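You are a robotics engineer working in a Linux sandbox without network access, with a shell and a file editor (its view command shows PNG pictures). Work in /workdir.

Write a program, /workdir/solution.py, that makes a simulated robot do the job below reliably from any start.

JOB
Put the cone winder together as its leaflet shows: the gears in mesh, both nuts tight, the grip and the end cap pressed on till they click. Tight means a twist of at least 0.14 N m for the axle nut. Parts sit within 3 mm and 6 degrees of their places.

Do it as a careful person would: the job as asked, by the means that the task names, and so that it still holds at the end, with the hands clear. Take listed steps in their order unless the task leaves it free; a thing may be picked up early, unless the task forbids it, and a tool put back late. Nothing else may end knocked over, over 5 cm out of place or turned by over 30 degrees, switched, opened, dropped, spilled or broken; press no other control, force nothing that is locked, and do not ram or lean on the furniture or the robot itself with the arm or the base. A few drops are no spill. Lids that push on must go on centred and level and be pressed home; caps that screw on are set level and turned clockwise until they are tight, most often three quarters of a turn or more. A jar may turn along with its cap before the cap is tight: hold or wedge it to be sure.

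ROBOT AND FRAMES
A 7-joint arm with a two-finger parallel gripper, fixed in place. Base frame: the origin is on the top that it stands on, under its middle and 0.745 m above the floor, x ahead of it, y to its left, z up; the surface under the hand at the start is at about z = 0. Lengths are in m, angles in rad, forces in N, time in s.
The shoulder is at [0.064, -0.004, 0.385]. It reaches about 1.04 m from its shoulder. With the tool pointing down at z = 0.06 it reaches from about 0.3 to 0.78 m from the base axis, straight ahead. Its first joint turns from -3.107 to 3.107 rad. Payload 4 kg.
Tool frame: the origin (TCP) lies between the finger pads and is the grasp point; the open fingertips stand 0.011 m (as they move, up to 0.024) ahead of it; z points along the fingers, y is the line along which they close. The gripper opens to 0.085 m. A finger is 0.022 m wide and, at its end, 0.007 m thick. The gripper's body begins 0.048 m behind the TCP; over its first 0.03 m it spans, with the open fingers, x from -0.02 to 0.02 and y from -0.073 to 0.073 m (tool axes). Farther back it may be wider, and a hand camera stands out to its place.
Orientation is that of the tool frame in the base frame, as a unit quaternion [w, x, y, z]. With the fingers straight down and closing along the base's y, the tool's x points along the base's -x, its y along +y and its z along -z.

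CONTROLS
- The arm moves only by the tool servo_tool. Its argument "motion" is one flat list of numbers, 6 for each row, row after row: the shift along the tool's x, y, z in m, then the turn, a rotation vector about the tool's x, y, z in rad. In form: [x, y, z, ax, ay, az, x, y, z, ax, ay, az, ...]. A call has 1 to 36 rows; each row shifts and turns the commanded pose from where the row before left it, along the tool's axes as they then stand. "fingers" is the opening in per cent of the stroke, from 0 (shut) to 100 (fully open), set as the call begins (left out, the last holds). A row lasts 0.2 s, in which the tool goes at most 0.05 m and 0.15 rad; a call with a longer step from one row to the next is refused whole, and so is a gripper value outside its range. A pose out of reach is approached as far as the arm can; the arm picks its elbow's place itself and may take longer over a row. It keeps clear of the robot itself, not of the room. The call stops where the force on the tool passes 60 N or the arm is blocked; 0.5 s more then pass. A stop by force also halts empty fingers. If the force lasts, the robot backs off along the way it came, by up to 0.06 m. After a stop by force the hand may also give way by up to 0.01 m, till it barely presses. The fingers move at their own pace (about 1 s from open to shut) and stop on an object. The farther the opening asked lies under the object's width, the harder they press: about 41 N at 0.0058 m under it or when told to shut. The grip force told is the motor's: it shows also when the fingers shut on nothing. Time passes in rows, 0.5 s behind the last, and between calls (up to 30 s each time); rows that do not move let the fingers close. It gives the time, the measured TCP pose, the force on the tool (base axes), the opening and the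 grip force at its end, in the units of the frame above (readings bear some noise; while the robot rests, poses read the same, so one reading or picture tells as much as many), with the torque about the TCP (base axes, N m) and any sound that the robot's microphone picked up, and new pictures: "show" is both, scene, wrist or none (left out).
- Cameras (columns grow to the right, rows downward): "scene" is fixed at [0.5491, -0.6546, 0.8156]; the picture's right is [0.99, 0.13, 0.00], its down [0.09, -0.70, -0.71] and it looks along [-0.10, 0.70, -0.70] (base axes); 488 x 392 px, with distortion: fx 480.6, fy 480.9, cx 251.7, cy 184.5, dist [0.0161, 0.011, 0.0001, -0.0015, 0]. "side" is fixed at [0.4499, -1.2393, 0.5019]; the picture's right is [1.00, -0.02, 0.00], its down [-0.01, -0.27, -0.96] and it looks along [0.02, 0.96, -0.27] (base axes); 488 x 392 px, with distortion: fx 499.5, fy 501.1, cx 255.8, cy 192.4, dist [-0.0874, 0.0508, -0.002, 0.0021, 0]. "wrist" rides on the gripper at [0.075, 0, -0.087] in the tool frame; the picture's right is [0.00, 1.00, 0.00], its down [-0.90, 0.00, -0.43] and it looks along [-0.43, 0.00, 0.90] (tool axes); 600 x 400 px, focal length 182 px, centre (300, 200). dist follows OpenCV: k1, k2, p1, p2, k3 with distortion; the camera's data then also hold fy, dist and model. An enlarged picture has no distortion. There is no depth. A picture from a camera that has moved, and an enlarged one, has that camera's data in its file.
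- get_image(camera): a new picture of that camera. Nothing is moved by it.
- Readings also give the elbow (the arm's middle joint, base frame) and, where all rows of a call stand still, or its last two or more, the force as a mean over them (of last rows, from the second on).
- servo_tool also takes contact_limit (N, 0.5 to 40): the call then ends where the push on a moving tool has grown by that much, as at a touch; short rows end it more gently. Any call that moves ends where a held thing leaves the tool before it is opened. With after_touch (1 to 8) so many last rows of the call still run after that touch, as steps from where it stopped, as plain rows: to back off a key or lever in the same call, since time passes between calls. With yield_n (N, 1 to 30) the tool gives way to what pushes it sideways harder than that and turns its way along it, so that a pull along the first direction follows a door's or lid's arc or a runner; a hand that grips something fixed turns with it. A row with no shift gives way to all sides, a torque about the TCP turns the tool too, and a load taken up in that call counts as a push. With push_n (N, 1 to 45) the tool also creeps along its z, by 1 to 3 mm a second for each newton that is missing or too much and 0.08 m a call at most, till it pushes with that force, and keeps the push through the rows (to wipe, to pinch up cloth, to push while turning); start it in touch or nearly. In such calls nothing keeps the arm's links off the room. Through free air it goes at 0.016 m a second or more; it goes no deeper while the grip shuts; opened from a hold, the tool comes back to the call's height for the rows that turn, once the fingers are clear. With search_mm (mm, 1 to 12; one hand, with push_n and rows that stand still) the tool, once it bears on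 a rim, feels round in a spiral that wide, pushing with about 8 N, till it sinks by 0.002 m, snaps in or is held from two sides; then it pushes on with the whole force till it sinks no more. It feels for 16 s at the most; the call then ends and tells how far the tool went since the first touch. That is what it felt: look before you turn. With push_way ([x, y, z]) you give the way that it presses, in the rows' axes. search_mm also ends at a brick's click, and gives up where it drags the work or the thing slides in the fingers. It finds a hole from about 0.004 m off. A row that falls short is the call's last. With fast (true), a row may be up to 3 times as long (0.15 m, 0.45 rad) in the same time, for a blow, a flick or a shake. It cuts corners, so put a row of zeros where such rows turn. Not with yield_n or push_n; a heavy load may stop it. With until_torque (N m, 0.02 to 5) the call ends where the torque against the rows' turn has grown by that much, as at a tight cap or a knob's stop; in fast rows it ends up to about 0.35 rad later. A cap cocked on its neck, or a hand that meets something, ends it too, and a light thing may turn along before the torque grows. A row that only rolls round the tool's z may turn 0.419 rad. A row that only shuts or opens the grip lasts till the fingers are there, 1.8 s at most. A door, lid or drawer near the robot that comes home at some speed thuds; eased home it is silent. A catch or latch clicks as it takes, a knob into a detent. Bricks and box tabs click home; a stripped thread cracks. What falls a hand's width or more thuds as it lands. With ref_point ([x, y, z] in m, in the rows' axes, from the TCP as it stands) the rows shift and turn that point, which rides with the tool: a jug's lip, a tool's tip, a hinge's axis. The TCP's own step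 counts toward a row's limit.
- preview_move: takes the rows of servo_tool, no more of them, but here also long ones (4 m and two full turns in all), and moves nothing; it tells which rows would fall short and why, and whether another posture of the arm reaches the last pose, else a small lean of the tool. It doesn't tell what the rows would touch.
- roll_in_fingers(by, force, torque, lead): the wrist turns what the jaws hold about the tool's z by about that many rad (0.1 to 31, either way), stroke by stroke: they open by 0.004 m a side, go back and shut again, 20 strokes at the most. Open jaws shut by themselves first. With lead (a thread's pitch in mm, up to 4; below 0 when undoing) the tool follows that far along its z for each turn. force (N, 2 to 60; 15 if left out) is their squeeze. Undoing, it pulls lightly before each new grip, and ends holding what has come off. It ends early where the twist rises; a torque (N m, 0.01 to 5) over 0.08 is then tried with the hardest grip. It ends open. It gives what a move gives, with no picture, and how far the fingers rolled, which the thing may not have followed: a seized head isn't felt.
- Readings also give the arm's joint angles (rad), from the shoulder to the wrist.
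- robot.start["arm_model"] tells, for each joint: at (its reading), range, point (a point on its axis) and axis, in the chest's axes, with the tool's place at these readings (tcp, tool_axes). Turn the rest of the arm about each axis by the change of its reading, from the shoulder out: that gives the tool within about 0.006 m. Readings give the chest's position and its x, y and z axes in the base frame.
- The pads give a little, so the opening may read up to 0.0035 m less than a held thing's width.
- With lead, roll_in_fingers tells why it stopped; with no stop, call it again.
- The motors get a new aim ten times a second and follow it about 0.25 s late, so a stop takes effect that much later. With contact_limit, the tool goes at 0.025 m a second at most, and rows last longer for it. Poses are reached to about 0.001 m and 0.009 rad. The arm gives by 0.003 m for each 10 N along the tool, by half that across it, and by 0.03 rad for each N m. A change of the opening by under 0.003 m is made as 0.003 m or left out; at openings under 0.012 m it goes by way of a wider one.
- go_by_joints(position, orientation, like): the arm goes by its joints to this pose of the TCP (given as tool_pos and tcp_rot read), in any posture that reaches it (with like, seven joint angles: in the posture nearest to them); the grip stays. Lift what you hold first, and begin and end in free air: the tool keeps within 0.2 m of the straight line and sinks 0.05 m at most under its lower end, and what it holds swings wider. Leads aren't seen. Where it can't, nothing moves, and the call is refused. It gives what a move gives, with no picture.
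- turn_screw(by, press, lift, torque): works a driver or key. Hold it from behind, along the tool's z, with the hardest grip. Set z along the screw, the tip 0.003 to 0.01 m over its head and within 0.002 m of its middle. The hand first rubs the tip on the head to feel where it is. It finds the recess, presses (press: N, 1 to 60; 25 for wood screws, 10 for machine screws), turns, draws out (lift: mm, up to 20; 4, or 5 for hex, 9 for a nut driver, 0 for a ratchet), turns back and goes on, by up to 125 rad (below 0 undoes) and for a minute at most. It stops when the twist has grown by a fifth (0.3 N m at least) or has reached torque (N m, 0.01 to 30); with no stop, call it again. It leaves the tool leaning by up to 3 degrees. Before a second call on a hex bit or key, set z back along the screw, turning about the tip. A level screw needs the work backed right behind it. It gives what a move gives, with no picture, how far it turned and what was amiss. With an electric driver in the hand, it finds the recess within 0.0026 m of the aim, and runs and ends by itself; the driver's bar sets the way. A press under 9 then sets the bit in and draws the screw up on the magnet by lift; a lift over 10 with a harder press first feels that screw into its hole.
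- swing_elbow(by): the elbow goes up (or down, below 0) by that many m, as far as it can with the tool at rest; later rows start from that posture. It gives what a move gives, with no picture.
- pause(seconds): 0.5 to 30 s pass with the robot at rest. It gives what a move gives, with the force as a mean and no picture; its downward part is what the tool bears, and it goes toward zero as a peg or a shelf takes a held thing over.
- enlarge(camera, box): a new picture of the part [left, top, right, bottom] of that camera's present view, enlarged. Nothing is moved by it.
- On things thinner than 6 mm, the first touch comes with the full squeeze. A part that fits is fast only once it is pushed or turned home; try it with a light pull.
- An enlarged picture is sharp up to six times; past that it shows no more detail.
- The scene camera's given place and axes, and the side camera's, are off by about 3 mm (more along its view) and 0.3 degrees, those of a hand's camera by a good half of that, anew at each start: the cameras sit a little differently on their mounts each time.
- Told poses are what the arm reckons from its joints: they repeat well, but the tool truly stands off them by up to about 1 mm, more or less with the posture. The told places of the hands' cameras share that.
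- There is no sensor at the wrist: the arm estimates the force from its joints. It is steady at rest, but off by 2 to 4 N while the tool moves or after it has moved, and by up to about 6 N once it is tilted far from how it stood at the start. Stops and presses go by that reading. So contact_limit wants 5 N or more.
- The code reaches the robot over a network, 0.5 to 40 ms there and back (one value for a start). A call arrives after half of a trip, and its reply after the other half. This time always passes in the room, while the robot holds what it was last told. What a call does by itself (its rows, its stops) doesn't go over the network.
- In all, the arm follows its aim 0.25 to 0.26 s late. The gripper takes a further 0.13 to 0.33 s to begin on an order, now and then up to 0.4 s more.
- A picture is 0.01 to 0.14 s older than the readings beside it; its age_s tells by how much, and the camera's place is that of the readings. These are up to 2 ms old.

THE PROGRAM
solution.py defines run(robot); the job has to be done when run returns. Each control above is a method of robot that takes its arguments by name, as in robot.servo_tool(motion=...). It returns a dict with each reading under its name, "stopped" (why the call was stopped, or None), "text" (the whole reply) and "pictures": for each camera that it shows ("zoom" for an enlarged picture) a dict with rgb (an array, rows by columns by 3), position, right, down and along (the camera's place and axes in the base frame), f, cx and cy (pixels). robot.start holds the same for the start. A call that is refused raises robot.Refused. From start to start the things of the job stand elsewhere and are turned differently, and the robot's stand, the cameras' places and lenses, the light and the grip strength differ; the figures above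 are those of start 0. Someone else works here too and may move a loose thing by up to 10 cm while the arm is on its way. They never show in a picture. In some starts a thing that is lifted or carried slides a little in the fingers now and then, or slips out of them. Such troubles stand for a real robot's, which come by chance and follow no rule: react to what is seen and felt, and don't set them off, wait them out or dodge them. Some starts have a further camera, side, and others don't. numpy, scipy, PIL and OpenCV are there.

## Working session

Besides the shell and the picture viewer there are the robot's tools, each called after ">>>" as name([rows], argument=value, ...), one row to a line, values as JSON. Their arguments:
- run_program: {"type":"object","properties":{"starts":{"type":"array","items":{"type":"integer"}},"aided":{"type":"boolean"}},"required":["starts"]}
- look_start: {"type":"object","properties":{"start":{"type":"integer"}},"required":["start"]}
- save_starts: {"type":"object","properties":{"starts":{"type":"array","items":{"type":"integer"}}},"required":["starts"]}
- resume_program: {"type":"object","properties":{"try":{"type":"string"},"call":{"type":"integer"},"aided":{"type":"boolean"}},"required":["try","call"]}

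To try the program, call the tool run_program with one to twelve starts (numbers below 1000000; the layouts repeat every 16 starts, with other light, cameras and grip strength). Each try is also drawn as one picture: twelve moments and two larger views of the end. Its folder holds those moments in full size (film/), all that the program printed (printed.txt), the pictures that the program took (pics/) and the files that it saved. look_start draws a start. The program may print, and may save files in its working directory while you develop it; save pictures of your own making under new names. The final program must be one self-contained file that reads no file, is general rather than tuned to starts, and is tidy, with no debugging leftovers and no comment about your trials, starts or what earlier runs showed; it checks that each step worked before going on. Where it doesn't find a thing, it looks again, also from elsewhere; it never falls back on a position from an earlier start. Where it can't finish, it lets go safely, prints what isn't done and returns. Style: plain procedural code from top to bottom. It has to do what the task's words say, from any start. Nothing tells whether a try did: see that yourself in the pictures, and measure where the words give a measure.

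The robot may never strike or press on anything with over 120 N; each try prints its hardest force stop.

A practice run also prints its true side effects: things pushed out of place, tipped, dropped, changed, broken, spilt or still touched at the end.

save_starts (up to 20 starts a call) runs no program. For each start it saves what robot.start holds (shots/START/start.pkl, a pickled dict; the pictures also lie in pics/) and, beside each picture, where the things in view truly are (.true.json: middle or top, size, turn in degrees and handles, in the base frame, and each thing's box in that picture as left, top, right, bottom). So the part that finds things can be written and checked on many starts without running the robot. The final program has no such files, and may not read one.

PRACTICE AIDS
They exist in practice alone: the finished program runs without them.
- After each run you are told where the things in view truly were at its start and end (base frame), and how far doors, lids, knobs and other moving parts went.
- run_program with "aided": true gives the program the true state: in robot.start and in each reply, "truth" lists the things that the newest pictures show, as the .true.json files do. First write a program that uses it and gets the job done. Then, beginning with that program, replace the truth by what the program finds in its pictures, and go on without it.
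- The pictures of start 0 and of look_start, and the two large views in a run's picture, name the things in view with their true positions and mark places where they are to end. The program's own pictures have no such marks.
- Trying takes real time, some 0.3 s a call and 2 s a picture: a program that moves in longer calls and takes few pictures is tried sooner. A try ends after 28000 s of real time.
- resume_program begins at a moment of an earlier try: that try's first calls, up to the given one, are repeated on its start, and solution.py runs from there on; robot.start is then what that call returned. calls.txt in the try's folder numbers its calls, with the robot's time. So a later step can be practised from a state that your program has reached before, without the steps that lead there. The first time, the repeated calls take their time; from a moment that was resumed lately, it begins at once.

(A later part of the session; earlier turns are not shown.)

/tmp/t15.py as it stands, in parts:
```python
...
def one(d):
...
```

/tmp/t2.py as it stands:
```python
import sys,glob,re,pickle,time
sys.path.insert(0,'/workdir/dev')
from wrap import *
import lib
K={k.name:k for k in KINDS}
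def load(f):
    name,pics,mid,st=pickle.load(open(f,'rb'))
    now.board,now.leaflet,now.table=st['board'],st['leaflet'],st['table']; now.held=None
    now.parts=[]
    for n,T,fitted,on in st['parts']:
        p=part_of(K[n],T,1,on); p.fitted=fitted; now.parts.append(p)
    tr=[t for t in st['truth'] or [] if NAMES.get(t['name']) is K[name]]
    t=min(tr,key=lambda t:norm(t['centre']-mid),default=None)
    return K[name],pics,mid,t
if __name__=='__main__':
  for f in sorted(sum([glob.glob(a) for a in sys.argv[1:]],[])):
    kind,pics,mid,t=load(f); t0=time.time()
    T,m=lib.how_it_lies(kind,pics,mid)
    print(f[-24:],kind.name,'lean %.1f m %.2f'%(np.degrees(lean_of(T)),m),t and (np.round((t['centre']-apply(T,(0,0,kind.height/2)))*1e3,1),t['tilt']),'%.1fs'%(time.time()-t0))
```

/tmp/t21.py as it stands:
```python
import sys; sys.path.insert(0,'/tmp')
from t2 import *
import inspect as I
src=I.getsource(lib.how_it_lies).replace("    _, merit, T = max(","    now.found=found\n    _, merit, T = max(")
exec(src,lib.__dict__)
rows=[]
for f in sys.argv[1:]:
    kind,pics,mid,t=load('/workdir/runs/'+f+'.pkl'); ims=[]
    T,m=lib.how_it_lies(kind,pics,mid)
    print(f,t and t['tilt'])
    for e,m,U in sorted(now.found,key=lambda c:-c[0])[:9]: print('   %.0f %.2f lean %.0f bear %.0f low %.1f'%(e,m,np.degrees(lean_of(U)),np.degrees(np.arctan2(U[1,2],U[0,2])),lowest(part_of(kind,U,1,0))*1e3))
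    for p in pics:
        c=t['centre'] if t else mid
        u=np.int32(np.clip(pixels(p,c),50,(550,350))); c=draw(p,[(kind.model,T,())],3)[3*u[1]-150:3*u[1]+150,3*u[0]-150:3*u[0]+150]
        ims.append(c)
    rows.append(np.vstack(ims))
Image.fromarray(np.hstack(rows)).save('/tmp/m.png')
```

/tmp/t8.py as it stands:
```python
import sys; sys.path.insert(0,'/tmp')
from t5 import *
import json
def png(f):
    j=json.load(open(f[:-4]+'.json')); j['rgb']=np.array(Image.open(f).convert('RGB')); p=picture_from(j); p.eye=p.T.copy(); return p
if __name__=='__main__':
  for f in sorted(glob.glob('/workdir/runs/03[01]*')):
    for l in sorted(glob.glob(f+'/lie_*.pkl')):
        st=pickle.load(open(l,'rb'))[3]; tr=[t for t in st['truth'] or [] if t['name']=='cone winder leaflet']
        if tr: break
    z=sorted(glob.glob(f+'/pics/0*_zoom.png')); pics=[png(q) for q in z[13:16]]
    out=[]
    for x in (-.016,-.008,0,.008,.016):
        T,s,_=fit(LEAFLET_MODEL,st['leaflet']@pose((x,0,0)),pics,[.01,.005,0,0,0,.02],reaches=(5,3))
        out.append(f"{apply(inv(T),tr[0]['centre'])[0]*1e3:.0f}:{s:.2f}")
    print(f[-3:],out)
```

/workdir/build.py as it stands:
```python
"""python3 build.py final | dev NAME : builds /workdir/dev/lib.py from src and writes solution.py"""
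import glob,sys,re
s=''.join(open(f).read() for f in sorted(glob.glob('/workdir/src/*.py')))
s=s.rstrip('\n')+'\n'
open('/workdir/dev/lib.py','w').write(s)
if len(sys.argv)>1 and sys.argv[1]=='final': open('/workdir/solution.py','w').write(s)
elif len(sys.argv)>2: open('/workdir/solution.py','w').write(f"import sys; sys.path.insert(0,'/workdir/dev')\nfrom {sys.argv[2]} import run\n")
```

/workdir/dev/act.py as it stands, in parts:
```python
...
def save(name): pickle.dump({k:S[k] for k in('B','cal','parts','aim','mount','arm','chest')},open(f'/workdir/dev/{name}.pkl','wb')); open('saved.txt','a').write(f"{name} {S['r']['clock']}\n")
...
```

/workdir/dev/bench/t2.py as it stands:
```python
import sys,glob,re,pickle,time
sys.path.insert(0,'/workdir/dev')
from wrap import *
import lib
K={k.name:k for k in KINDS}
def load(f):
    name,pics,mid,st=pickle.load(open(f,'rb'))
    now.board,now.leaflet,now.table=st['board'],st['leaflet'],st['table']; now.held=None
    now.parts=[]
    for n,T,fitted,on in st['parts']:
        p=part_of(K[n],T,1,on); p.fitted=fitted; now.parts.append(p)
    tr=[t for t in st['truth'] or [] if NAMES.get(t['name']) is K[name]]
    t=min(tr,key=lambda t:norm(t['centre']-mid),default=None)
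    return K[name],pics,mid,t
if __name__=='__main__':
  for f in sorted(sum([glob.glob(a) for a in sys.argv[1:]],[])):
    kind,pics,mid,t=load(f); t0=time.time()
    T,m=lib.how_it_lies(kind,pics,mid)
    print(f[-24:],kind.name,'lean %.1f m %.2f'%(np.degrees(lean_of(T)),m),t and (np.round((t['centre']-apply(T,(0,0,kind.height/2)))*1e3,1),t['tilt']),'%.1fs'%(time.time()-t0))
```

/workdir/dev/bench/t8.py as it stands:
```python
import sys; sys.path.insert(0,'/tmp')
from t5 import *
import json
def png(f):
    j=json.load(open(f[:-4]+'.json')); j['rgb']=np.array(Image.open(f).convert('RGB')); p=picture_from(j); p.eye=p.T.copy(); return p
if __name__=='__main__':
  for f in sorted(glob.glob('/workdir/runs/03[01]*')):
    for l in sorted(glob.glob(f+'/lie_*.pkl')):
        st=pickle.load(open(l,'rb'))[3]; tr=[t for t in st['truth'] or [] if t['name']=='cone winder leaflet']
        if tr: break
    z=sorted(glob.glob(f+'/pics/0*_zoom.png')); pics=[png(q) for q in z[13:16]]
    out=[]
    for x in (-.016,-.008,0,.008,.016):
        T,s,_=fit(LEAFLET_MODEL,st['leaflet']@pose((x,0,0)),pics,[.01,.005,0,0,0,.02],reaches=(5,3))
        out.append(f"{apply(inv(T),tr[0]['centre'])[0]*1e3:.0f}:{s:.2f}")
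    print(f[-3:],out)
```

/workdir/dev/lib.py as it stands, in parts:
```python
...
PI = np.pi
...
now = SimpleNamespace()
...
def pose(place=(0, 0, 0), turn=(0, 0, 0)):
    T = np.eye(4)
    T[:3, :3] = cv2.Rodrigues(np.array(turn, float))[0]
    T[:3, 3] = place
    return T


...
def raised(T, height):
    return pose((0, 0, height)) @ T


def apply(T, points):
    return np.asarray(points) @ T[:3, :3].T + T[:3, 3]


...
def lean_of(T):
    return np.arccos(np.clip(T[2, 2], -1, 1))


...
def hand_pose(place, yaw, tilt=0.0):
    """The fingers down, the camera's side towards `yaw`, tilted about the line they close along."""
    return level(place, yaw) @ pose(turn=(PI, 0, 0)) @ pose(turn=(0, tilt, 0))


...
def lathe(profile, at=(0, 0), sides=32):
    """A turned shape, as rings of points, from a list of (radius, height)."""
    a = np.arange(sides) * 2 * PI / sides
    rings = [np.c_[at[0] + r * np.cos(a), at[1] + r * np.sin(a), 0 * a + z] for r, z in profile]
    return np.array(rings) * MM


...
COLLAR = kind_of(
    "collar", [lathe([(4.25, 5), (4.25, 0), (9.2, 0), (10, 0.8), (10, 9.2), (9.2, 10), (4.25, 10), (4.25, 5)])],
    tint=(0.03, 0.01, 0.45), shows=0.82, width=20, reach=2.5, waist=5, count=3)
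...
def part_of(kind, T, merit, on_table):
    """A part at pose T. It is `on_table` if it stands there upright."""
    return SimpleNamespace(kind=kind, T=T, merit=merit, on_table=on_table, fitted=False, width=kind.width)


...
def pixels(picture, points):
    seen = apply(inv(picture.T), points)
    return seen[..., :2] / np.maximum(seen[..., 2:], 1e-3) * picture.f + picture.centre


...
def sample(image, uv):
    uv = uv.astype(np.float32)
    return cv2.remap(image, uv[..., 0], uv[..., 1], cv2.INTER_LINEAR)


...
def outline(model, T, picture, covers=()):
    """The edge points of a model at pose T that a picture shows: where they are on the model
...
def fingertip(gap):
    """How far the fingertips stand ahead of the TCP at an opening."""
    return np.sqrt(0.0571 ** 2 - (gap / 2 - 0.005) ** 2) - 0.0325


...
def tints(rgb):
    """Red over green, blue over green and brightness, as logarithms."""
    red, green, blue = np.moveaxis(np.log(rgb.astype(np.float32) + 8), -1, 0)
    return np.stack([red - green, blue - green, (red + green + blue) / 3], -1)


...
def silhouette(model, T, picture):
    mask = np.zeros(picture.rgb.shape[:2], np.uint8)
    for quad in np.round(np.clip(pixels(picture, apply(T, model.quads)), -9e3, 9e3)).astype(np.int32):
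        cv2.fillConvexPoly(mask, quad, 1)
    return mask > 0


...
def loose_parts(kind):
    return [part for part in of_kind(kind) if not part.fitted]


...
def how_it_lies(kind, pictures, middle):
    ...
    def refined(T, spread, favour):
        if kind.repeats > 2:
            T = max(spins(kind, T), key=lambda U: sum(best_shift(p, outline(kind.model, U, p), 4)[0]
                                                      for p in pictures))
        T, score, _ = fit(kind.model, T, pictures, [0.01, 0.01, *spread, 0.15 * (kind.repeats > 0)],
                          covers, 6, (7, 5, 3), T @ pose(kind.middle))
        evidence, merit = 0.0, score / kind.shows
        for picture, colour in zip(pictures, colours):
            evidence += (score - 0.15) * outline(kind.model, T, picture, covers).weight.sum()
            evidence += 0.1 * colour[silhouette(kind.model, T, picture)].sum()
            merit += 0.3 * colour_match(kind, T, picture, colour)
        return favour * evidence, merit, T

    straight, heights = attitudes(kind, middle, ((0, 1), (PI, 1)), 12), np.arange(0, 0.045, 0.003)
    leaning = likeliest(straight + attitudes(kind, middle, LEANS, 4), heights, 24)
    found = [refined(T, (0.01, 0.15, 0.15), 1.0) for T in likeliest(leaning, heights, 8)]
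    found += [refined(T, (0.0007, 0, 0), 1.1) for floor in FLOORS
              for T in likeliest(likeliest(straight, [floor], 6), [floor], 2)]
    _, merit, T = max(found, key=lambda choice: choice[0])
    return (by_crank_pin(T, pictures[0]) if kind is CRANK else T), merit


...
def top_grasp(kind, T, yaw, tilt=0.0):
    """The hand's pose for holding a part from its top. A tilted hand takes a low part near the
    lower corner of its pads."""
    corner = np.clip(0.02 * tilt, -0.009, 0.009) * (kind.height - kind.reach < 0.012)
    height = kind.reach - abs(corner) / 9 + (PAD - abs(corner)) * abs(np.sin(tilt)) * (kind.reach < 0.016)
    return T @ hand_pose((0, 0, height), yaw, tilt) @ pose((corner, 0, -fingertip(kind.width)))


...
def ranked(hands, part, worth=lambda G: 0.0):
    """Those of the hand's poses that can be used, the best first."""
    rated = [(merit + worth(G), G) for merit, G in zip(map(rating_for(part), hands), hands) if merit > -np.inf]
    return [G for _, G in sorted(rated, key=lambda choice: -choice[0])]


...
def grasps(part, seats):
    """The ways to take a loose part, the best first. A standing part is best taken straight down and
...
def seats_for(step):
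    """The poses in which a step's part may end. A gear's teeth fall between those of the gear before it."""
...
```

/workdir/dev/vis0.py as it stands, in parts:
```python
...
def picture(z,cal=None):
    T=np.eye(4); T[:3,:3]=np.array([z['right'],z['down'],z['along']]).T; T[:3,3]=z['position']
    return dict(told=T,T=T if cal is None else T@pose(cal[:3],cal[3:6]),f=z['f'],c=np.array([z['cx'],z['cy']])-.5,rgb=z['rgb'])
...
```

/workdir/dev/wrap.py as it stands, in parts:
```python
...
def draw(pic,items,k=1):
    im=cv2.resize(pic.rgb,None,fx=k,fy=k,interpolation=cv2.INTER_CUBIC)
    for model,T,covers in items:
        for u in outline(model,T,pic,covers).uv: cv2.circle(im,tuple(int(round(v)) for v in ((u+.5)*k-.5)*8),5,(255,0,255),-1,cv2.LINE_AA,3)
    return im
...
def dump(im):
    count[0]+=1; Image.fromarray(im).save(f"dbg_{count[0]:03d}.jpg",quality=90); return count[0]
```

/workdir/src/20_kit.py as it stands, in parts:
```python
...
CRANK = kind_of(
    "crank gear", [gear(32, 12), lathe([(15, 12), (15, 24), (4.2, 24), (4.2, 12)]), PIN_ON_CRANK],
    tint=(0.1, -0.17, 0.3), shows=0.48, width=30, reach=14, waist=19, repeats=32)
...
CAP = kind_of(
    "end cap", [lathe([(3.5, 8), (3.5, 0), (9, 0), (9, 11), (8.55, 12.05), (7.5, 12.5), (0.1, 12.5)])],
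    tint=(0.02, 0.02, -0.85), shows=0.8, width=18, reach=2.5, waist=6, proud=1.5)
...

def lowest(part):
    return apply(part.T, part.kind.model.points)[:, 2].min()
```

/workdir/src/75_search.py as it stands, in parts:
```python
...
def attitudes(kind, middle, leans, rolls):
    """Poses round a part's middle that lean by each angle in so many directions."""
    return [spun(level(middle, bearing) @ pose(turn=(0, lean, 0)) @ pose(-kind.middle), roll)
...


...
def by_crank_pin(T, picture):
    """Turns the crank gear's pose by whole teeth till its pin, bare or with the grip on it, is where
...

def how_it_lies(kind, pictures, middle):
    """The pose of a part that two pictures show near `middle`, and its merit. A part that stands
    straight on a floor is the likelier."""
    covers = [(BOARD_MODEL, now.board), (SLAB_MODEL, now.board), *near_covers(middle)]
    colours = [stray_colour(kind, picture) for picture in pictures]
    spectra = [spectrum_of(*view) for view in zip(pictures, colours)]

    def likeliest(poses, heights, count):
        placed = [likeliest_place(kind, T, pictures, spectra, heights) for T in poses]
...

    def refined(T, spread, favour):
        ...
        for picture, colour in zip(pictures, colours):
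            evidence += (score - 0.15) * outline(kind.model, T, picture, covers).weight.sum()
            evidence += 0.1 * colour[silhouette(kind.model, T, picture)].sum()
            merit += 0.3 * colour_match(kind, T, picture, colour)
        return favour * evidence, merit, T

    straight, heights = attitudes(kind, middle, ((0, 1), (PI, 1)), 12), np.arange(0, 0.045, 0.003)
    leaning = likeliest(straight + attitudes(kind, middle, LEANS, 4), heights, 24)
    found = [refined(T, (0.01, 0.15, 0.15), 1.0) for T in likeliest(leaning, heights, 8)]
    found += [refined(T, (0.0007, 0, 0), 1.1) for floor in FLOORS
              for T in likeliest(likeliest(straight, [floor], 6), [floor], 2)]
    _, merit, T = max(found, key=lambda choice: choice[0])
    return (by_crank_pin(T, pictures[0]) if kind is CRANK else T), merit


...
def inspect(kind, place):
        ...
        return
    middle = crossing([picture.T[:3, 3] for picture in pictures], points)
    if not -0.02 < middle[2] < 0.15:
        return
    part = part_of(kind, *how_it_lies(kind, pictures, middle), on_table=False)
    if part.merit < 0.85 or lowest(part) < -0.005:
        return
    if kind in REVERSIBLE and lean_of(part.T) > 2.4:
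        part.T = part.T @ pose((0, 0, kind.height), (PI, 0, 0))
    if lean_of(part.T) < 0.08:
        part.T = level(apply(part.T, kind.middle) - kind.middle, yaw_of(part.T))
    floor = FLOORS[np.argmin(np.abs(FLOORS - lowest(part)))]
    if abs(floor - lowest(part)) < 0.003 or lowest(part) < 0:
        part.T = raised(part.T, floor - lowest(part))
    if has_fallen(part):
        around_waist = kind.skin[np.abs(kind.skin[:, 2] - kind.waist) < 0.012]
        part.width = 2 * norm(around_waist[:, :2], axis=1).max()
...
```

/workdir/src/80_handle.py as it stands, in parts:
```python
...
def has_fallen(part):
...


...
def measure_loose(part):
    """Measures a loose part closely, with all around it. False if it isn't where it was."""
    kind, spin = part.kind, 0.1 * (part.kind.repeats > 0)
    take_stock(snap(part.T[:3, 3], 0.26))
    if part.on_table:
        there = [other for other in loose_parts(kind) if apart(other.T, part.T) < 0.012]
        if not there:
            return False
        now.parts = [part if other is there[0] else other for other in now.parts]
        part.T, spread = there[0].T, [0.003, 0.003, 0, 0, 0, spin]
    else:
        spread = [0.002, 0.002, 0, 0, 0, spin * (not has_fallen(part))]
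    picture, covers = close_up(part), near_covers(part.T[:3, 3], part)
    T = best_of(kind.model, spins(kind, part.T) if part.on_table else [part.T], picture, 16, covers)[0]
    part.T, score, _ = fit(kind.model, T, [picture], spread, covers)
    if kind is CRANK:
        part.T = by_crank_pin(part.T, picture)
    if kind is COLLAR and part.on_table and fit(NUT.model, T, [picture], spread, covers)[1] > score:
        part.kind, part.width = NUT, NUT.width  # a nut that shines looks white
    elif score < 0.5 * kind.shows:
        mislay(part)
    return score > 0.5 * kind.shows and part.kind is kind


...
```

View /tmp/m.png

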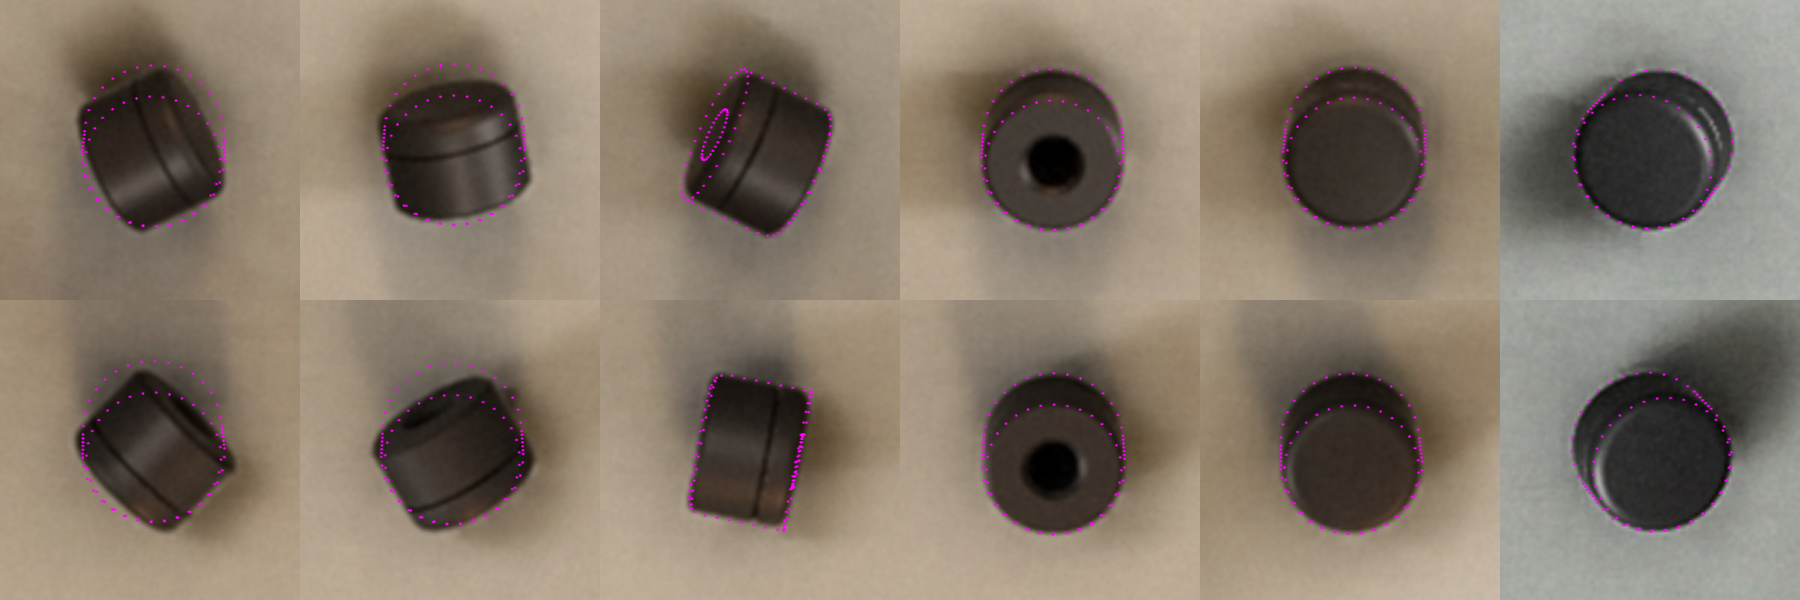

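```bash
cd /workdir; python3 - <<'E'
import re
p='src/75_search.py'; s=open(p).read()
s=s.replace('''def how_it_lies(kind, pictures, middle):''','''def by_cap_bore(T, pictures):
    """The end cap's pose, turned end for end if its dark bore and groove show better that way."""
    def darkness(U, picture):
        rings = lathe([(1.5, 0), (6.5, 0), (9, 6), (9, 10.3), (9, 7.8), (9, 8.3), (9, 8.8)])
        shade = sample(tints(picture.rgb)[..., 2], pixels(picture, apply(U, rings)))
        eye = apply(inv(U), picture.T[:3, 3])
        facing = rings[2] @ (eye * (1, 1, 0)) / 0.009 / norm(eye) > 0.6
        bore = np.median(shade[1]) - np.median(shade[0]) - 0.3
        groove = shade[2:4].min(0) - shade[4:].min(0)
        return bore * (eye[2] < -0.4 * norm(eye)) + groove[facing].sum() / 4

    return max((T, end_for_end(CAP, T)), key=lambda U: sum(darkness(U, picture) for picture in pictures))


def how_it_lies(kind, pictures, middle):''')
s=s.replace('''    found = [refined(T, (0.01, 0.15, 0.15), 1.0) for T in likeliest(leaning, heights, 8)]
''','''    lying = likeliest(attitudes(kind, middle, ((PI / 2, 24),), 4), heights, 6)
    found = [refined(T, (0.01, 0.15, 0.15), 1.0) for T in likeliest(leaning, heights, 8) + likeliest(lying, heights, 4)]
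''')
s=s.replace('''    return (by_crank_pin(T, pictures[0]) if kind is CRANK else T), merit
''','''    return by_crank_pin(T, pictures[0]) if kind is CRANK else by_cap_bore(T, pictures) if kind is CAP else T, merit
''')
s=s.replace("part.T = part.T @ pose((0, 0, kind.height), (PI, 0, 0))","part.T = end_for_end(kind, part.T)")
open(p,'w').write(s)
p='src/20_kit.py'; s=open(p).read()
s=s.replace('''def lowest(part):''','''def end_for_end(kind, T):
    return T @ pose((0, 0, kind.height), (PI, 0, 0))


def lowest(part):''')
open(p,'w').write(s)
E
python3 build.py dev full; python3 /tmp/t21.py 032_start172/lie_{091,098,106,116,121,128} | grep -v '^   ' ; python3 /tmp/t2.py 'runs/032_start172/lie_*.pkl' runs/032_start168/lie_{090,100}.pkl runs/031_start149/lie_10[05].pkl runs/031_start150/lie_094.pkl runs/031_start156/lie_104.pkl runs/032_start16[15]/lie_080.pkl; cat /tmp/reg.txt
```

```text
032_start172/lie_091 87
032_start172/lie_098 87
032_start172/lie_106 90
032_start172/lie_116 87
032_start172/lie_121 180
032_start172/lie_128 None
031_start149/lie_100.pkl end cap lean 0.0 m 1.46 (array([ 0.1, -0. ,  0.3]), 0) 7.3s
031_start149/lie_105.pkl end cap lean 0.0 m 1.47 (array([ 0. , -0. ,  0.6]), 0) 7.3s
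031_start150/lie_094.pkl end cap lean 0.0 m 1.38 (array([-0.2, -1.3,  0.9]), 0) 5.2s
031_start156/lie_104.pkl end cap lean 0.0 m 1.44 (array([-0.1, -0.1,  0.9]), 0) 5.3s
032_start161/lie_080.pkl end cap lean 0.0 m 1.40 (array([-0.1, -1.7,  1.6]), 0) 7.1s
032_start165/lie_080.pkl end cap lean 0.0 m 1.39 (array([ 0.3, -0.1,  0.7]), 0) 7.1s
032_start168/lie_090.pkl end cap lean 0.0 m 1.46 (array([-0. ,  0.5,  0. ]), 0) 6.0s
032_start168/lie_100.pkl end cap lean 125.4 m 0.59 (array([  6.3,  -4. , -16.8]), 87) 7.2s
032_start172/lie_003.pkl collar lean 0.0 m 1.29 (array([-0.2,  0.4,  0. ]), 0) 7.9s
032_start172/lie_010.pkl collar lean 0.0 m 1.32 (array([-0.3,  0.2, -0.1]), 0) 6.3s
032_start172/lie_023.pkl crank gear lean 0.0 m 1.37 (array([0.1, 0.1, 0.4]), 0) 46.8s
032_start172/lie_036.pkl nut lean 26.4 m 1.00 (array([0. , 1.1, 5.9]), 90) 7.1s
032_start172/lie_042.pkl nut lean 0.0 m 1.30 (array([0.6, 0.5, 1.5]), 0) 5.0s
032_start172/lie_058.pkl grip lean 87.4 m 1.46 (array([0.3, 0.1, 0.4]), 86) 7.9s
032_start172/lie_064.pkl grip lean 0.0 m 1.46 (array([-0.1,  0.7, -0.4]), 0) 7.1s
032_start172/lie_076.pkl spindle lean 0.0 m 1.43 (array([0. , 0.5, 0.4]), 0) 28.0s
032_start172/lie_084.pkl roller lean 0.0 m 1.41 (array([ 0.7, -0. ,  0.4]), 0) 13.2s
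032_start172/lie_091.pkl end cap lean 88.1 m 1.26 (array([-0.2,  0.3,  0.7]), 87) 5.5s
032_start172/lie_098.pkl end cap lean 87.3 m 1.32 (array([-0.1,  0.4,  1.2]), 87) 4.9s
032_start172/lie_100.pkl end cap lean 87.9 m 1.32 (array([-0.2,  0.3,  0.9]), 87) 4.7s
032_start172/lie_102.pkl end cap lean 87.3 m 1.32 (array([-0.2,  0.1,  0.9]), 87) 4.5s
032_start172/lie_104.pkl end cap lean 87.5 m 1.32 (array([-0.1,  0.3,  1. ]), 87) 6.0s
032_start172/lie_106.pkl end cap lean 90.3 m 1.33 (array([-0.2,  0.7,  0.4]), 90) 4.0s
032_start172/lie_108.pkl end cap lean 90.3 m 1.34 (array([-0.3,  0.6,  0.6]), 90) 5.0s
032_start172/lie_110.pkl end cap lean 90.3 m 1.32 (array([-0.2,  0.6, -0.1]), 90) 4.1s
032_start172/lie_116.pkl end cap lean 83.9 m 1.30 (array([0.6, 0.1, 0.2]), 87) 4.1s
032_start172/lie_121.pkl end cap lean 180.0 m 1.41 (array([-0. ,  0.1, -0.1]), 180) 6.2s
032_start172/lie_128.pkl end cap lean 180.0 m 1.42 None 4.2s
032_start172/lie_135.pkl end cap lean 180.0 m 1.42 None 6.0s
032_start172/lie_138.pkl end cap lean 0.0 m 1.42 (array([0.2, 0.4, 0.9]), 0) 5.2s
032_start172/lie_150.pkl cone lean 97.9 m 1.47 (array([0.3, 0.1, 1.1]), 98) 11.3s
032_start172/lie_155.pkl cone lean 0.0 m 1.42 (array([-0.3,  0.4, -0. ]), 0) 8.8s
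```

View /tmp/m.png

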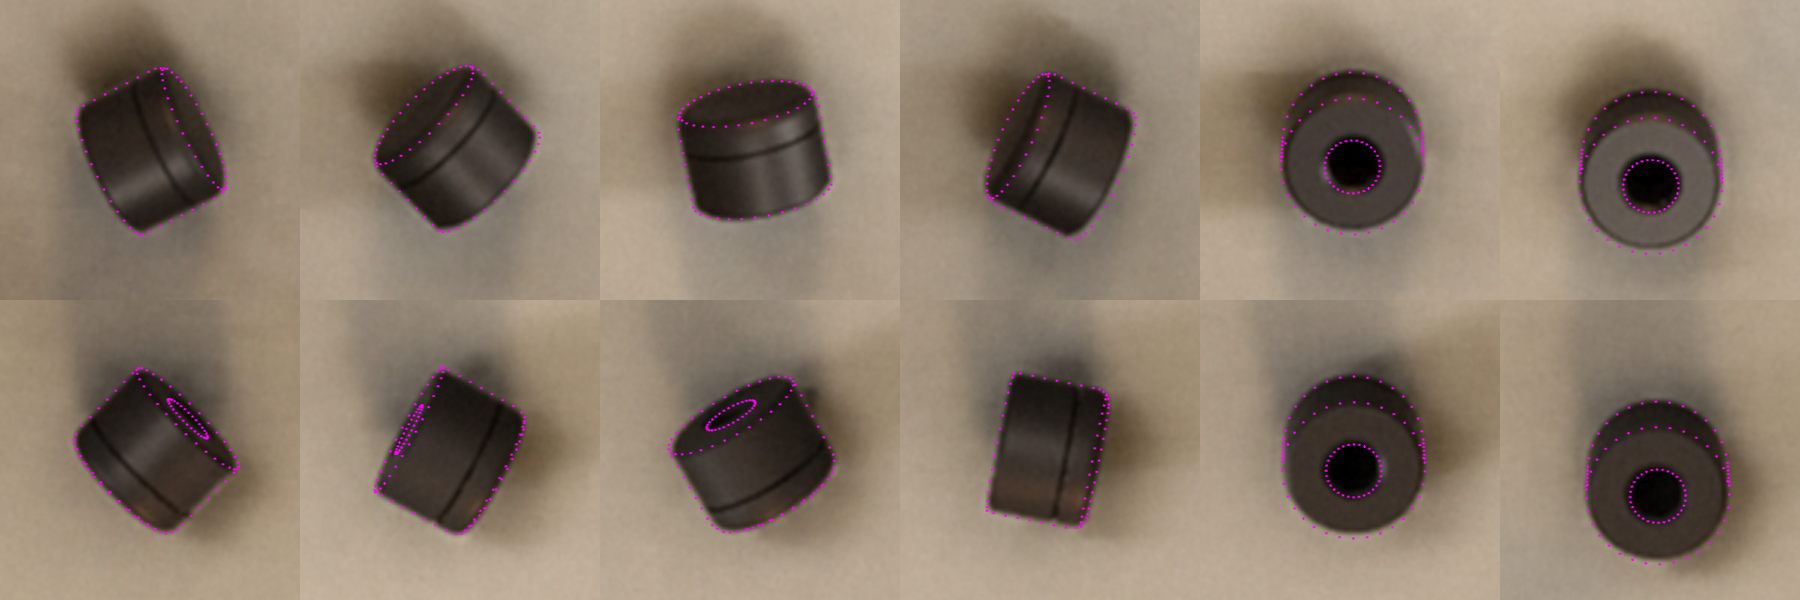

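```bash
cd /workdir; python3 - <<'E'
p='src/80_handle.py'; s=open(p).read()
s=s.replace('''        part.T = by_crank_pin(part.T, picture)
    if kind is COLLAR''','''        part.T = by_crank_pin(part.T, picture)
    if kind is CAP and part.on_table:
        part.T = by_cap_bore(part.T, [picture])
        part.on_table = not has_fallen(part)
    if kind is COLLAR''')
open(p,'w').write(s)
E
python3 build.py dev full; python3 /tmp/t21.py 032_start172/lie_036 032_start168/lie_100; cat /tmp/reg.txt; cat /tmp/t15.py
```

```text
032_start172/lie_036 90
   525 1.00 lean 26 bear 113 low -4.8
   517 0.90 lean 0 bear 0 low -0.7
   507 0.95 lean 11 bear 97 low -1.2
   502 0.96 lean 16 bear 116 low -1.7
   493 0.94 lean 13 bear 111 low -1.5
   478 1.05 lean 90 bear 123 low -1.8
   478 0.93 lean 14 bear -68 low -7.6
   475 0.92 lean 13 bear -80 low -7.8
   470 0.91 lean 2 bear 146 low -3.0
032_start168/lie_100 87
   231 0.59 lean 125 bear 43 low 15.5
   223 0.57 lean 20 bear 134 low 9.8
   219 0.56 lean 21 bear 108 low 13.4
   216 0.55 lean 21 bear -138 low -0.2
   209 0.47 lean 0 bear 0 low 0.1
   204 0.54 lean 21 bear 174 low 7.4
   201 0.54 lean 90 bear -165 low 0.7
   194 0.53 lean 95 bear 30 low 3.0
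   188 0.50 lean 14 bear 177 low 8.2
import sys; sys.path.insert(0,'/tmp')
from t8 import *
import json,collections
from multiprocessing import Pool
mount=pose((.075,0,-.087)); mount[:3,:3]=np.transpose([[0,1,0],[-.903,0,-.43],[-.43,0,.903]])
def hp(f,gap=85):
    p=png(f); p.hand=p.T@inv(mount); tip=fingertip(gap*MM)/MM
    p.fingers=[(solid(*[block(12.5,9,tip-60,tip+1.2,(0,s*(gap/2+8.2))) for s in(-1,1)],spacing=1),p.hand)]; return p
def one(d):
    L=open(d+'/log.txt').read(); m=re.search(r'find_board -> T(\[.*?\]) yaw (\S+)',L)
    if not m: return ''
    now.board=level(np.array(eval(m.group(1)))*MM,np.radians(float(m.group(2)))); now.parts=[]; now.mislaid=[]; now.held=None
    pics=iter([hp(f) for f in sorted(glob.glob(d+'/pics/0*_zoom.png'))[10:16]])
    lib.look_down=lambda *a:True; lib.snap=lambda *a:next(pics); t=time.process_time(); lib.survey()
    c=collections.Counter(p.kind.name for p in now.parts)
    bad={k.name:c[k.name]-k.count for k in KINDS if c[k.name]!=k.count}
    low=min(now.parts,key=lambda p:p.merit); n=int(d.split('start')[1])
    return f"{d[14:17]}_{n}(L{n%16}) {bad or ''} {low.kind.name[:4]} {low.merit:.2f}"
if __name__=='__main__':
    cv2.setNumThreads(1)
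    with Pool(2) as P: print('; '.join(P.map(one,sorted(sum([glob.glob(f'/workdir/runs/{a}*') for a in sys.argv[1:]],[])))))
```

View /tmp/m.png

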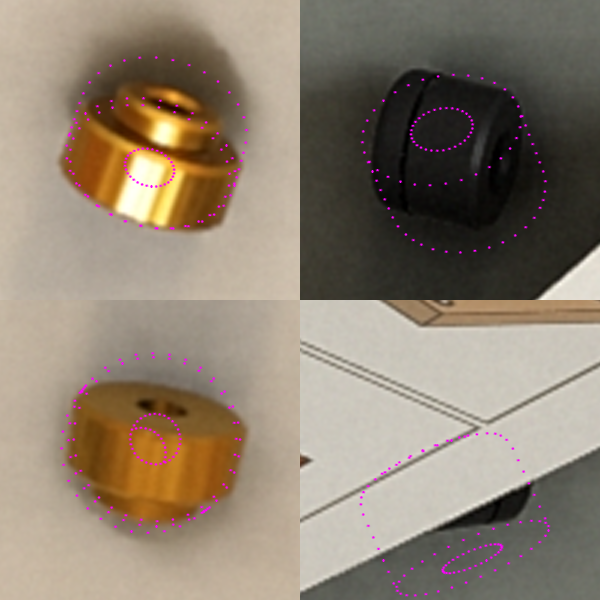

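```bash
cd /workdir; cat > /tmp/t22.py <<'E'
import sys; sys.path.insert(0,'/tmp')
from t2 import *
import inspect as I
src=I.getsource(lib.how_it_lies).replace("    _, merit, T = max(","    now.found=found\n    _, merit, T = max(")
exec(src,lib.__dict__)
kind,pics,mid,t=load('/workdir/runs/'+sys.argv[1]+'.pkl'); lib.how_it_lies(kind,pics,mid); rows=[]
for e,m,T in now.found[8:12]:
    print(round(e),round(m,2),np.degrees(lean_of(T)),np.round((t['centre']-apply(T,(0,0,kind.height/2)))*1e3,1)); ims=[]
    for p in pics:
        u=np.int32(np.clip(pixels(p,t['centre']),50,(550,350))); ims.append(draw(p,[(kind.model,T,())],3)[3*u[1]-150:3*u[1]+150,3*u[0]-150:3*u[0]+150])
    rows.append(np.vstack(ims))
Image.fromarray(np.hstack(rows)).save('/tmp/m.png')
E
python3 /tmp/t22.py 032_start172/lie_036; cat /tmp/t4.py; cat /tmp/reg.txt
```

```text
469 1.04 90.68129400942749 [-0.2  0.5  0.7]
348 0.83 89.09765351455437 [ 1.8 -2.8  0.7]
478 1.05 90.14210017403548 [-0.3  0.5  0.8]
460 1.03 89.71615966303678 [-0.   0.4  0.5]
import sys; sys.path.insert(0,'/tmp')
from t2 import *
from multiprocessing import Pool
cv2.setNumThreads(1)
import os
if os.environ.get('NEW'): exec(open(os.environ['NEW']).read(),vars(lib))
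def job(f):
    kind,pics,mid,t=load(f); t0=time.time()
    T,m=lib.how_it_lies(kind,pics,mid)[:2]
    Image.fromarray(np.hstack([draw(q,[(kind.model,T,())])[:,100:500] for q in pics])).save('/tmp/lie/'+f.split('_start')[0][-3:]+'_'+f.split('_start')[1].replace('/lie','')[:-4]+'.jpg')
    lean=np.degrees(lean_of(T)); d=(t['centre']-apply(T,(0,0,kind.height/2)))*1e3 if t else np.ones(3)*999
    far=not t or norm(t['centre']-mid)>.6*kind.size+.01
    dl=min(abs(lean-t['tilt']),abs(180-lean-t['tilt']) if kind in(COLLAR,ROLLER) else 999) if t else 0
    tag='neg' if far else 'ok' if norm(d)<3 and dl<4 else 'BAD'
    return tag,f"{f.split('_start')[0][-2:]}_{f.split('_start')[1].replace('/lie','')[:-4]} {kind.name[:6]} lean {lean:.0f}/{t and t['tilt']} m {m:.2f} d {np.round(d,1).tolist()} {time.time()-t0:.0f}s",m
if __name__=='__main__':
    os.makedirs('/tmp/lie',exist_ok=True)
    fs=[];seen={}
    for f in sorted(sum([glob.glob(a) for a in sys.argv[1:]],[])):
        kind,pics,mid,t=load(f); key=(f.split('/')[1],kind.name,*np.round(mid[:2]/.02),t and t['tilt'])
        if key not in seen: seen[key]=1; fs.append(f)
    R=Pool(2).map(job,fs,1)
    for tag in('BAD',):
        for r in R:
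            if r[0]==tag: print(tag,r[1])
    print('ok',sum(r[0]=='ok' for r in R),[r[1] for r in sorted(R,key=lambda r:r[2]) if r[0]=='ok'][:5])
    print('neg',sum(r[0]=='neg' for r in R),[r[1] for r in sorted(R,key=lambda r:-r[2]) if r[0]=='neg'][:5])
```

View /tmp/m.png

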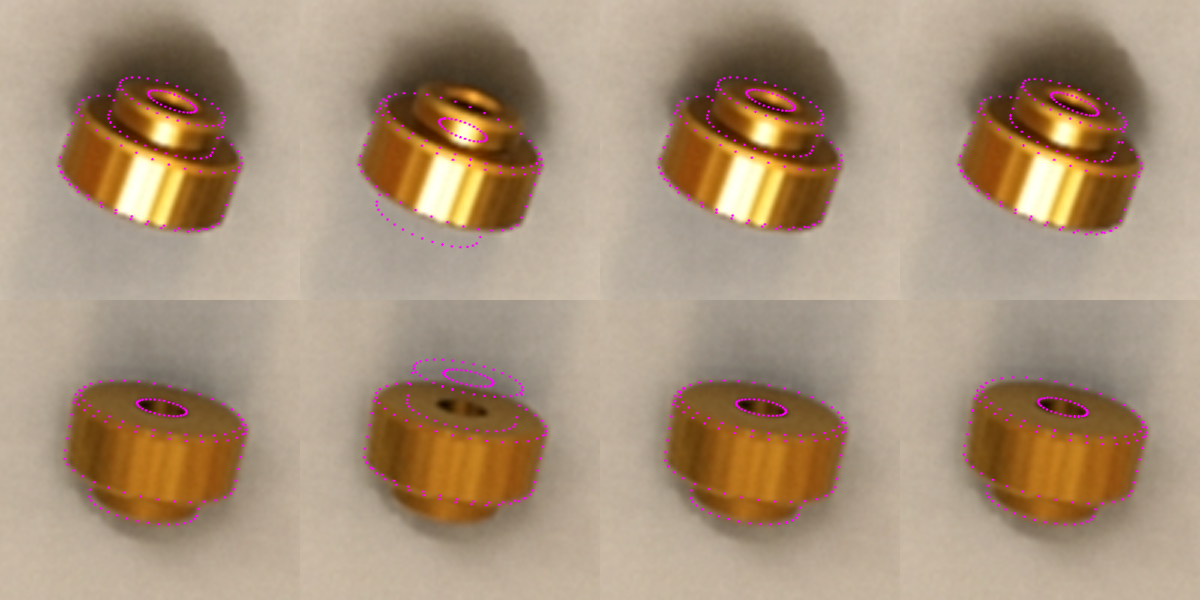

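```bash
cd /workdir; cat > /tmp/t23.py <<'E'
import sys; sys.path.insert(0,'/tmp')
from t2 import *
from multiprocessing import Pool
import inspect as I
cv2.setNumThreads(1)
src=I.getsource(lib.how_it_lies).replace("        return favour * evidence, merit, T","""        now.cands.append((favour,score,sum(outline(kind.model,T,p,covers).weight.sum() for p in pictures),sum(c[silhouette(kind.model,T,p)].sum() for p,c in zip(pictures,colours)),merit,T))
        return favour * evidence, merit, T""")
exec(src,lib.__dict__)
def job(f):
    kind,pics,mid,t=load(f); now.cands=[]
    lib.how_it_lies(kind,pics,mid)
    return f,kind.name,mid,t,now.cands
if __name__=='__main__':
    fs=[];seen={}
    for f in sorted(glob.glob('runs/0[23]*/lie_*.pkl')):
        try: kind,pics,mid,t=load(f)
        except Exception: continue
        key=(f.split('/')[1],kind.name,*np.round(mid[:2]/.02),t and t['tilt'])
        if t and key not in seen and norm(t['centre']-mid)<.6*kind.size+.01 and (kind.size<.05 or t['tilt']>5): seen[key]=1; fs.append(f)
    print(len(fs),flush=True)
    pickle.dump(Pool(2).map(job,fs,1),open('/tmp/cands.pkl','wb'))
E
while pgrep -f t15.py >/dev/null; do sleep 5; done; cat /tmp/reg.txt; nohup python3 /tmp/t23.py > /tmp/t23.txt 2>&1 &
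sleep 20; cat /tmp/t23.txt
```

```text
026_0(L0) {'grip': -1} cone 0.99; 026_14(L14)  coll 0.97; 026_5(L5)  coll 1.14; 026_9(L9)  coll 1.06; 027_1(L1)  idle 1.21; 027_11(L11)  nut 1.16; 027_2(L2) {'end cap': 1} end  0.94; 027_3(L3)  coll 0.92; 027_4(L4)  yarn 1.11; 027_6(L6)  yarn 1.09; 027_7(L7)  coll 1.12; 027_8(L8)  coll 1.13; 028_112(L0)  cone 1.20; 028_115(L3) {'collar': -1} idle 1.04; 028_116(L4)  coll 1.11; 028_117(L5)  end  1.07; 028_120(L8)  coll 0.98; 028_123(L11)  nut 1.21; 028_124(L12)  spin 1.12; 028_125(L13)  end  1.08; 028_127(L15)  end  1.11; 029_132(L4)  coll 1.01; 029_136(L8)  coll 1.01; 029_140(L12)  nut 1.06; 029_141(L13) {'end cap': -1} yarn 1.19; 030_144(L0)  cone 1.18; 030_145(L1)  yarn 1.21; 030_146(L2) {'end cap': 1} end  0.97; 030_147(L3)  coll 1.22; 031_148(L4)  coll 1.08; 031_149(L5)  coll 1.17; 031_150(L6)  coll 1.23; 031_152(L8) {'collar': -1} coll 1.17; 031_156(L12)  nut 1.10; 031_157(L13) {'end cap': -1} yarn 1.13; 032_161(L1)  idle 1.17; 032_164(L4)  yarn 1.11; 032_165(L5)  end  0.99; 032_168(L8)  coll 0.93; 032_172(L12)  idle 1.09; 032_173(L13)  coll 1.22
166
```

```bash
cd /workdir; cat /tmp/t5.py; cat /tmp/t6.py; cat /tmp/t12.py
```

```text
import sys; sys.path.insert(0,'/tmp')
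from t2 import *
st=pickle.load(open(sorted(glob.glob('/workdir/shots/*/start.pkl'))[0],'rb'))
now.robot=SimpleNamespace(start=st); now.tried=[]
def setup(f):
    kind,pics,mid,t=load(f)
    now.ground=ground(now.board[:3,3],.5,CELL); now.clutter=np.zeros(now.ground.shape[:2],bool)
    return kind,pics,mid,t
if __name__=='__main__':
    kind,pics,mid,t=setup(sys.argv[1])
    T,m=lib.how_it_lies(kind,pics,mid); p=part_of(kind,T,m,False); now.parts.append(p)
    print(np.round(inv(now.leaflet)@T,3),lowest(p),len(lib.grasps(p,())))
    Image.fromarray(np.hstack([draw(q,[(kind.model,T,()),(LEAFLET_MODEL,now.leaflet,())]) for q in pics])).save('/tmp/m.png')
import sys; sys.path.insert(0,'/tmp')
from t8 import *
kind,pics,mid,t=setup('/workdir/runs/031_start152/lie_152.pkl')
z=sorted(glob.glob('/workdir/runs/031_start152/pics/0*_zoom.png')); pics=[png(q) for q in z[13:16]]
old=now.leaflet; now.leaflet=now.board@pose((0,.148,0)); now.leaflet=lib.measure_leaflet(pics); print((inv(old)@now.leaflet)[:3,3])
cap=of_kind(CAP)[0]; tree=obstacles(but=cap); print(apply(inv(now.leaflet),cap.T[:3,3]), bearing_of(cap.T[:3,3])-yaw_of(now.leaflet), norm((cap.T[:3,3]-SHOULDER)[:2]))
for op in (.014,.008):
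 body=hand_skin(cap.width+op)
 for roll in (0,):
  for tilt in TILTS:
    res=[]
    for yaw in ALL_ROUND:
        G=top_grasp(CAP,cap.T,yaw,tilt)
        if roughly_in_reach(G):
            P=apply(G,body); g=gaps(tree,P,.02); res.append((round(g.min()*1e3,1),int((g<.002).sum()),round(np.degrees(wrap(yaw+yaw_of(cap.T)-bearing_of(cap.T[:3,3])))),roughly_in_reach(raised(G,max(0,.19-G[2,3]))),np.round(body[np.argmin(g)]*1e3).tolist(),round(P[:,2].min()*1e3,1)))
    res.sort(key=lambda r:(-r[0],r[1]))
    res=[r for r in res if r[3] and r[0]>.5]
    if res: print(op,roll,tilt,len(res),[(float(r[0]),r[2],r[4]) for r in res[:2]])
print(len(lib.grasps(cap,())))
import sys; sys.path.insert(0,'/tmp')
from t5 import *
for f in sys.argv[1:]:
    kind,pics,mid,t=setup(f)
    T,m=lib.how_it_lies(kind,pics,mid); p=part_of(kind,T,m,False); p.T=raised(T,-lowest(p)); now.parts.append(p)
    w=kind.skin[np.abs(kind.skin[:,2]-kind.waist)<.012]; p.width=2*norm(w[:,:2],axis=1).max()
    tree=obstacles(); body=hand_skin(p.width+OPEN_BY)
    print(f[-11:],np.round(apply(inv(now.board),p.T[:3,3])*1e3), np.degrees(lean_of(p.T)))
    along=np.arctan2(T[1,2],T[0,2])
    for yaw in (along,along+PI):
      for tilt in sorted(TILTS):
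        G=fallen_grasp(p,yaw,tilt); P=apply(G,body); c,H=way_down(p,inv(G)@p.T)
        if roughly_in_reach(G): print(' ',round(np.degrees(wrap(yaw-bearing_of(T[:3,3])))),tilt,roughly_in_reach(raised(G,.19-G[2,3])),'room',round(clearance(tree,P,.02)*1e3,1),'z',round(P[:,2].min()*1e3,1),'cost',round(c,2),np.round(rough_posture(G),2)[[3,5,6]])
    g=lib.grasps(p,())
    print([ (round(PI-lean_of(G),2),round(way_down(p,inv(G)@p.T)[0],1)) for G in g[:5]])
```

```bash
cd /workdir; cat > /tmp/t24.py <<'E'
import sys; sys.path.insert(0,'/tmp')
from t15 import *
import os
def surveyed(d):
    c='/tmp/sv_'+d.split('/')[-1]+'.pkl'
    if not os.path.exists(c):
        one(d); pickle.dump(({k:getattr(now,k) for k in('board','leaflet','table','ground','clutter','foreign','tabletop')},[(p.kind.name,p.T,p.merit) for p in now.parts]),open(c,'wb'))
    st,ps=pickle.load(open(c,'rb')); vars(now).update(st); now.parts=[part_of(K[n],T,m,True) for n,T,m in ps]; now.held=None; now.tried=[]
def dry(d):
    surveyed(d); out=d[-12:]
    for step in STEPS:
        kind=step.kind; t=time.process_time()
        if not loose_parts(kind): out+=f' {kind.name}:none'; continue
        p=max(loose_parts(kind),key=lambda p:p.merit); g=grasps(p,seats_for(step))
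        if not g: out+=f' {kind.name[:4]}:NOGRASP'; p.T=seats_for(step)[0]; p.fitted=True; continue
        gr=inv(g[0])@p.T; now.held=p; h=ranked([s@inv(gr) for s in seats_for(step)],p); now.held=None
        out+=f' {kind.name[:4]}:{len(g)}/{PI-lean_of(g[0]):.2f}/{len(h)}'
        p.T=h[0]@gr if h else seats_for(step)[0]; p.fitted=True; p.on_table=False
        if kind is NUT: out+=f'/t{len(ranked([top_grasp(NUT,p.T,y) for y in ALL_ROUND],p))}'
        elif kind.proud: out+=f'/p{len(ranked([hand_pose(raised(p.T,kind.height)[:3,3],y)@pose((0,0,-fingertip(0))) for y in ALL_ROUND],p))}'
        out+=f'({time.process_time()-t:.0f}s)'
    return out
if __name__=='__main__':
    for a in sys.argv[1:]: print(dry('/workdir/runs/'+a),flush=True)
E
python3 /tmp/t24.py 032_start168 032_start173 032_start164
```

```text
032_start168 coll:415/0.00/53(1s) coll:368/0.00/37(1s) coll:526/0.00/52(0s) cran:45/0.00/1(0s) idle:570/0.00/16(0s) nut:509/0.00/53/t53(1s) nut:543/0.00/53/t53(1s) grip:368/0.00/28/p52(1s) spin:630/0.00/12(1s) roll:515/0.00/29(1s) end :NOGRASP yarn:16/0.25/2(0s) cone:624/0.00/52(1s)
032_start173 coll:484/0.00/53(1s) coll:65/0.00/42(1s) coll:215/0.00/53(1s) cran:75/0.00/1(0s) idle:437/0.00/16(0s) nut:422/0.00/53/t53(1s) nut:416/0.00/52/t52(1s) grip:224/0.00/33/p52(1s) spin:531/0.00/12(1s) roll:360/0.00/29(1s) end :6/1.00/18/p52(0s) yarn:24/0.00/2(0s) cone:655/0.00/53(1s)
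032_start164 coll:416/0.00/53(1s) coll:463/0.00/43(1s) coll:585/0.00/52(1s) cran:29/0.00/1(0s) idle:556/0.00/16(1s) nut:509/0.00/53/t53(1s) nut:38/0.00/53/t53(1s) grip:272/0.40/31/p53(0s) spin:645/0.00/12(1s) roll:627/0.00/30(1s) end :307/0.00/39/p53(1s) yarn:NOGRASP cone:417/0.00/52(0s)
```

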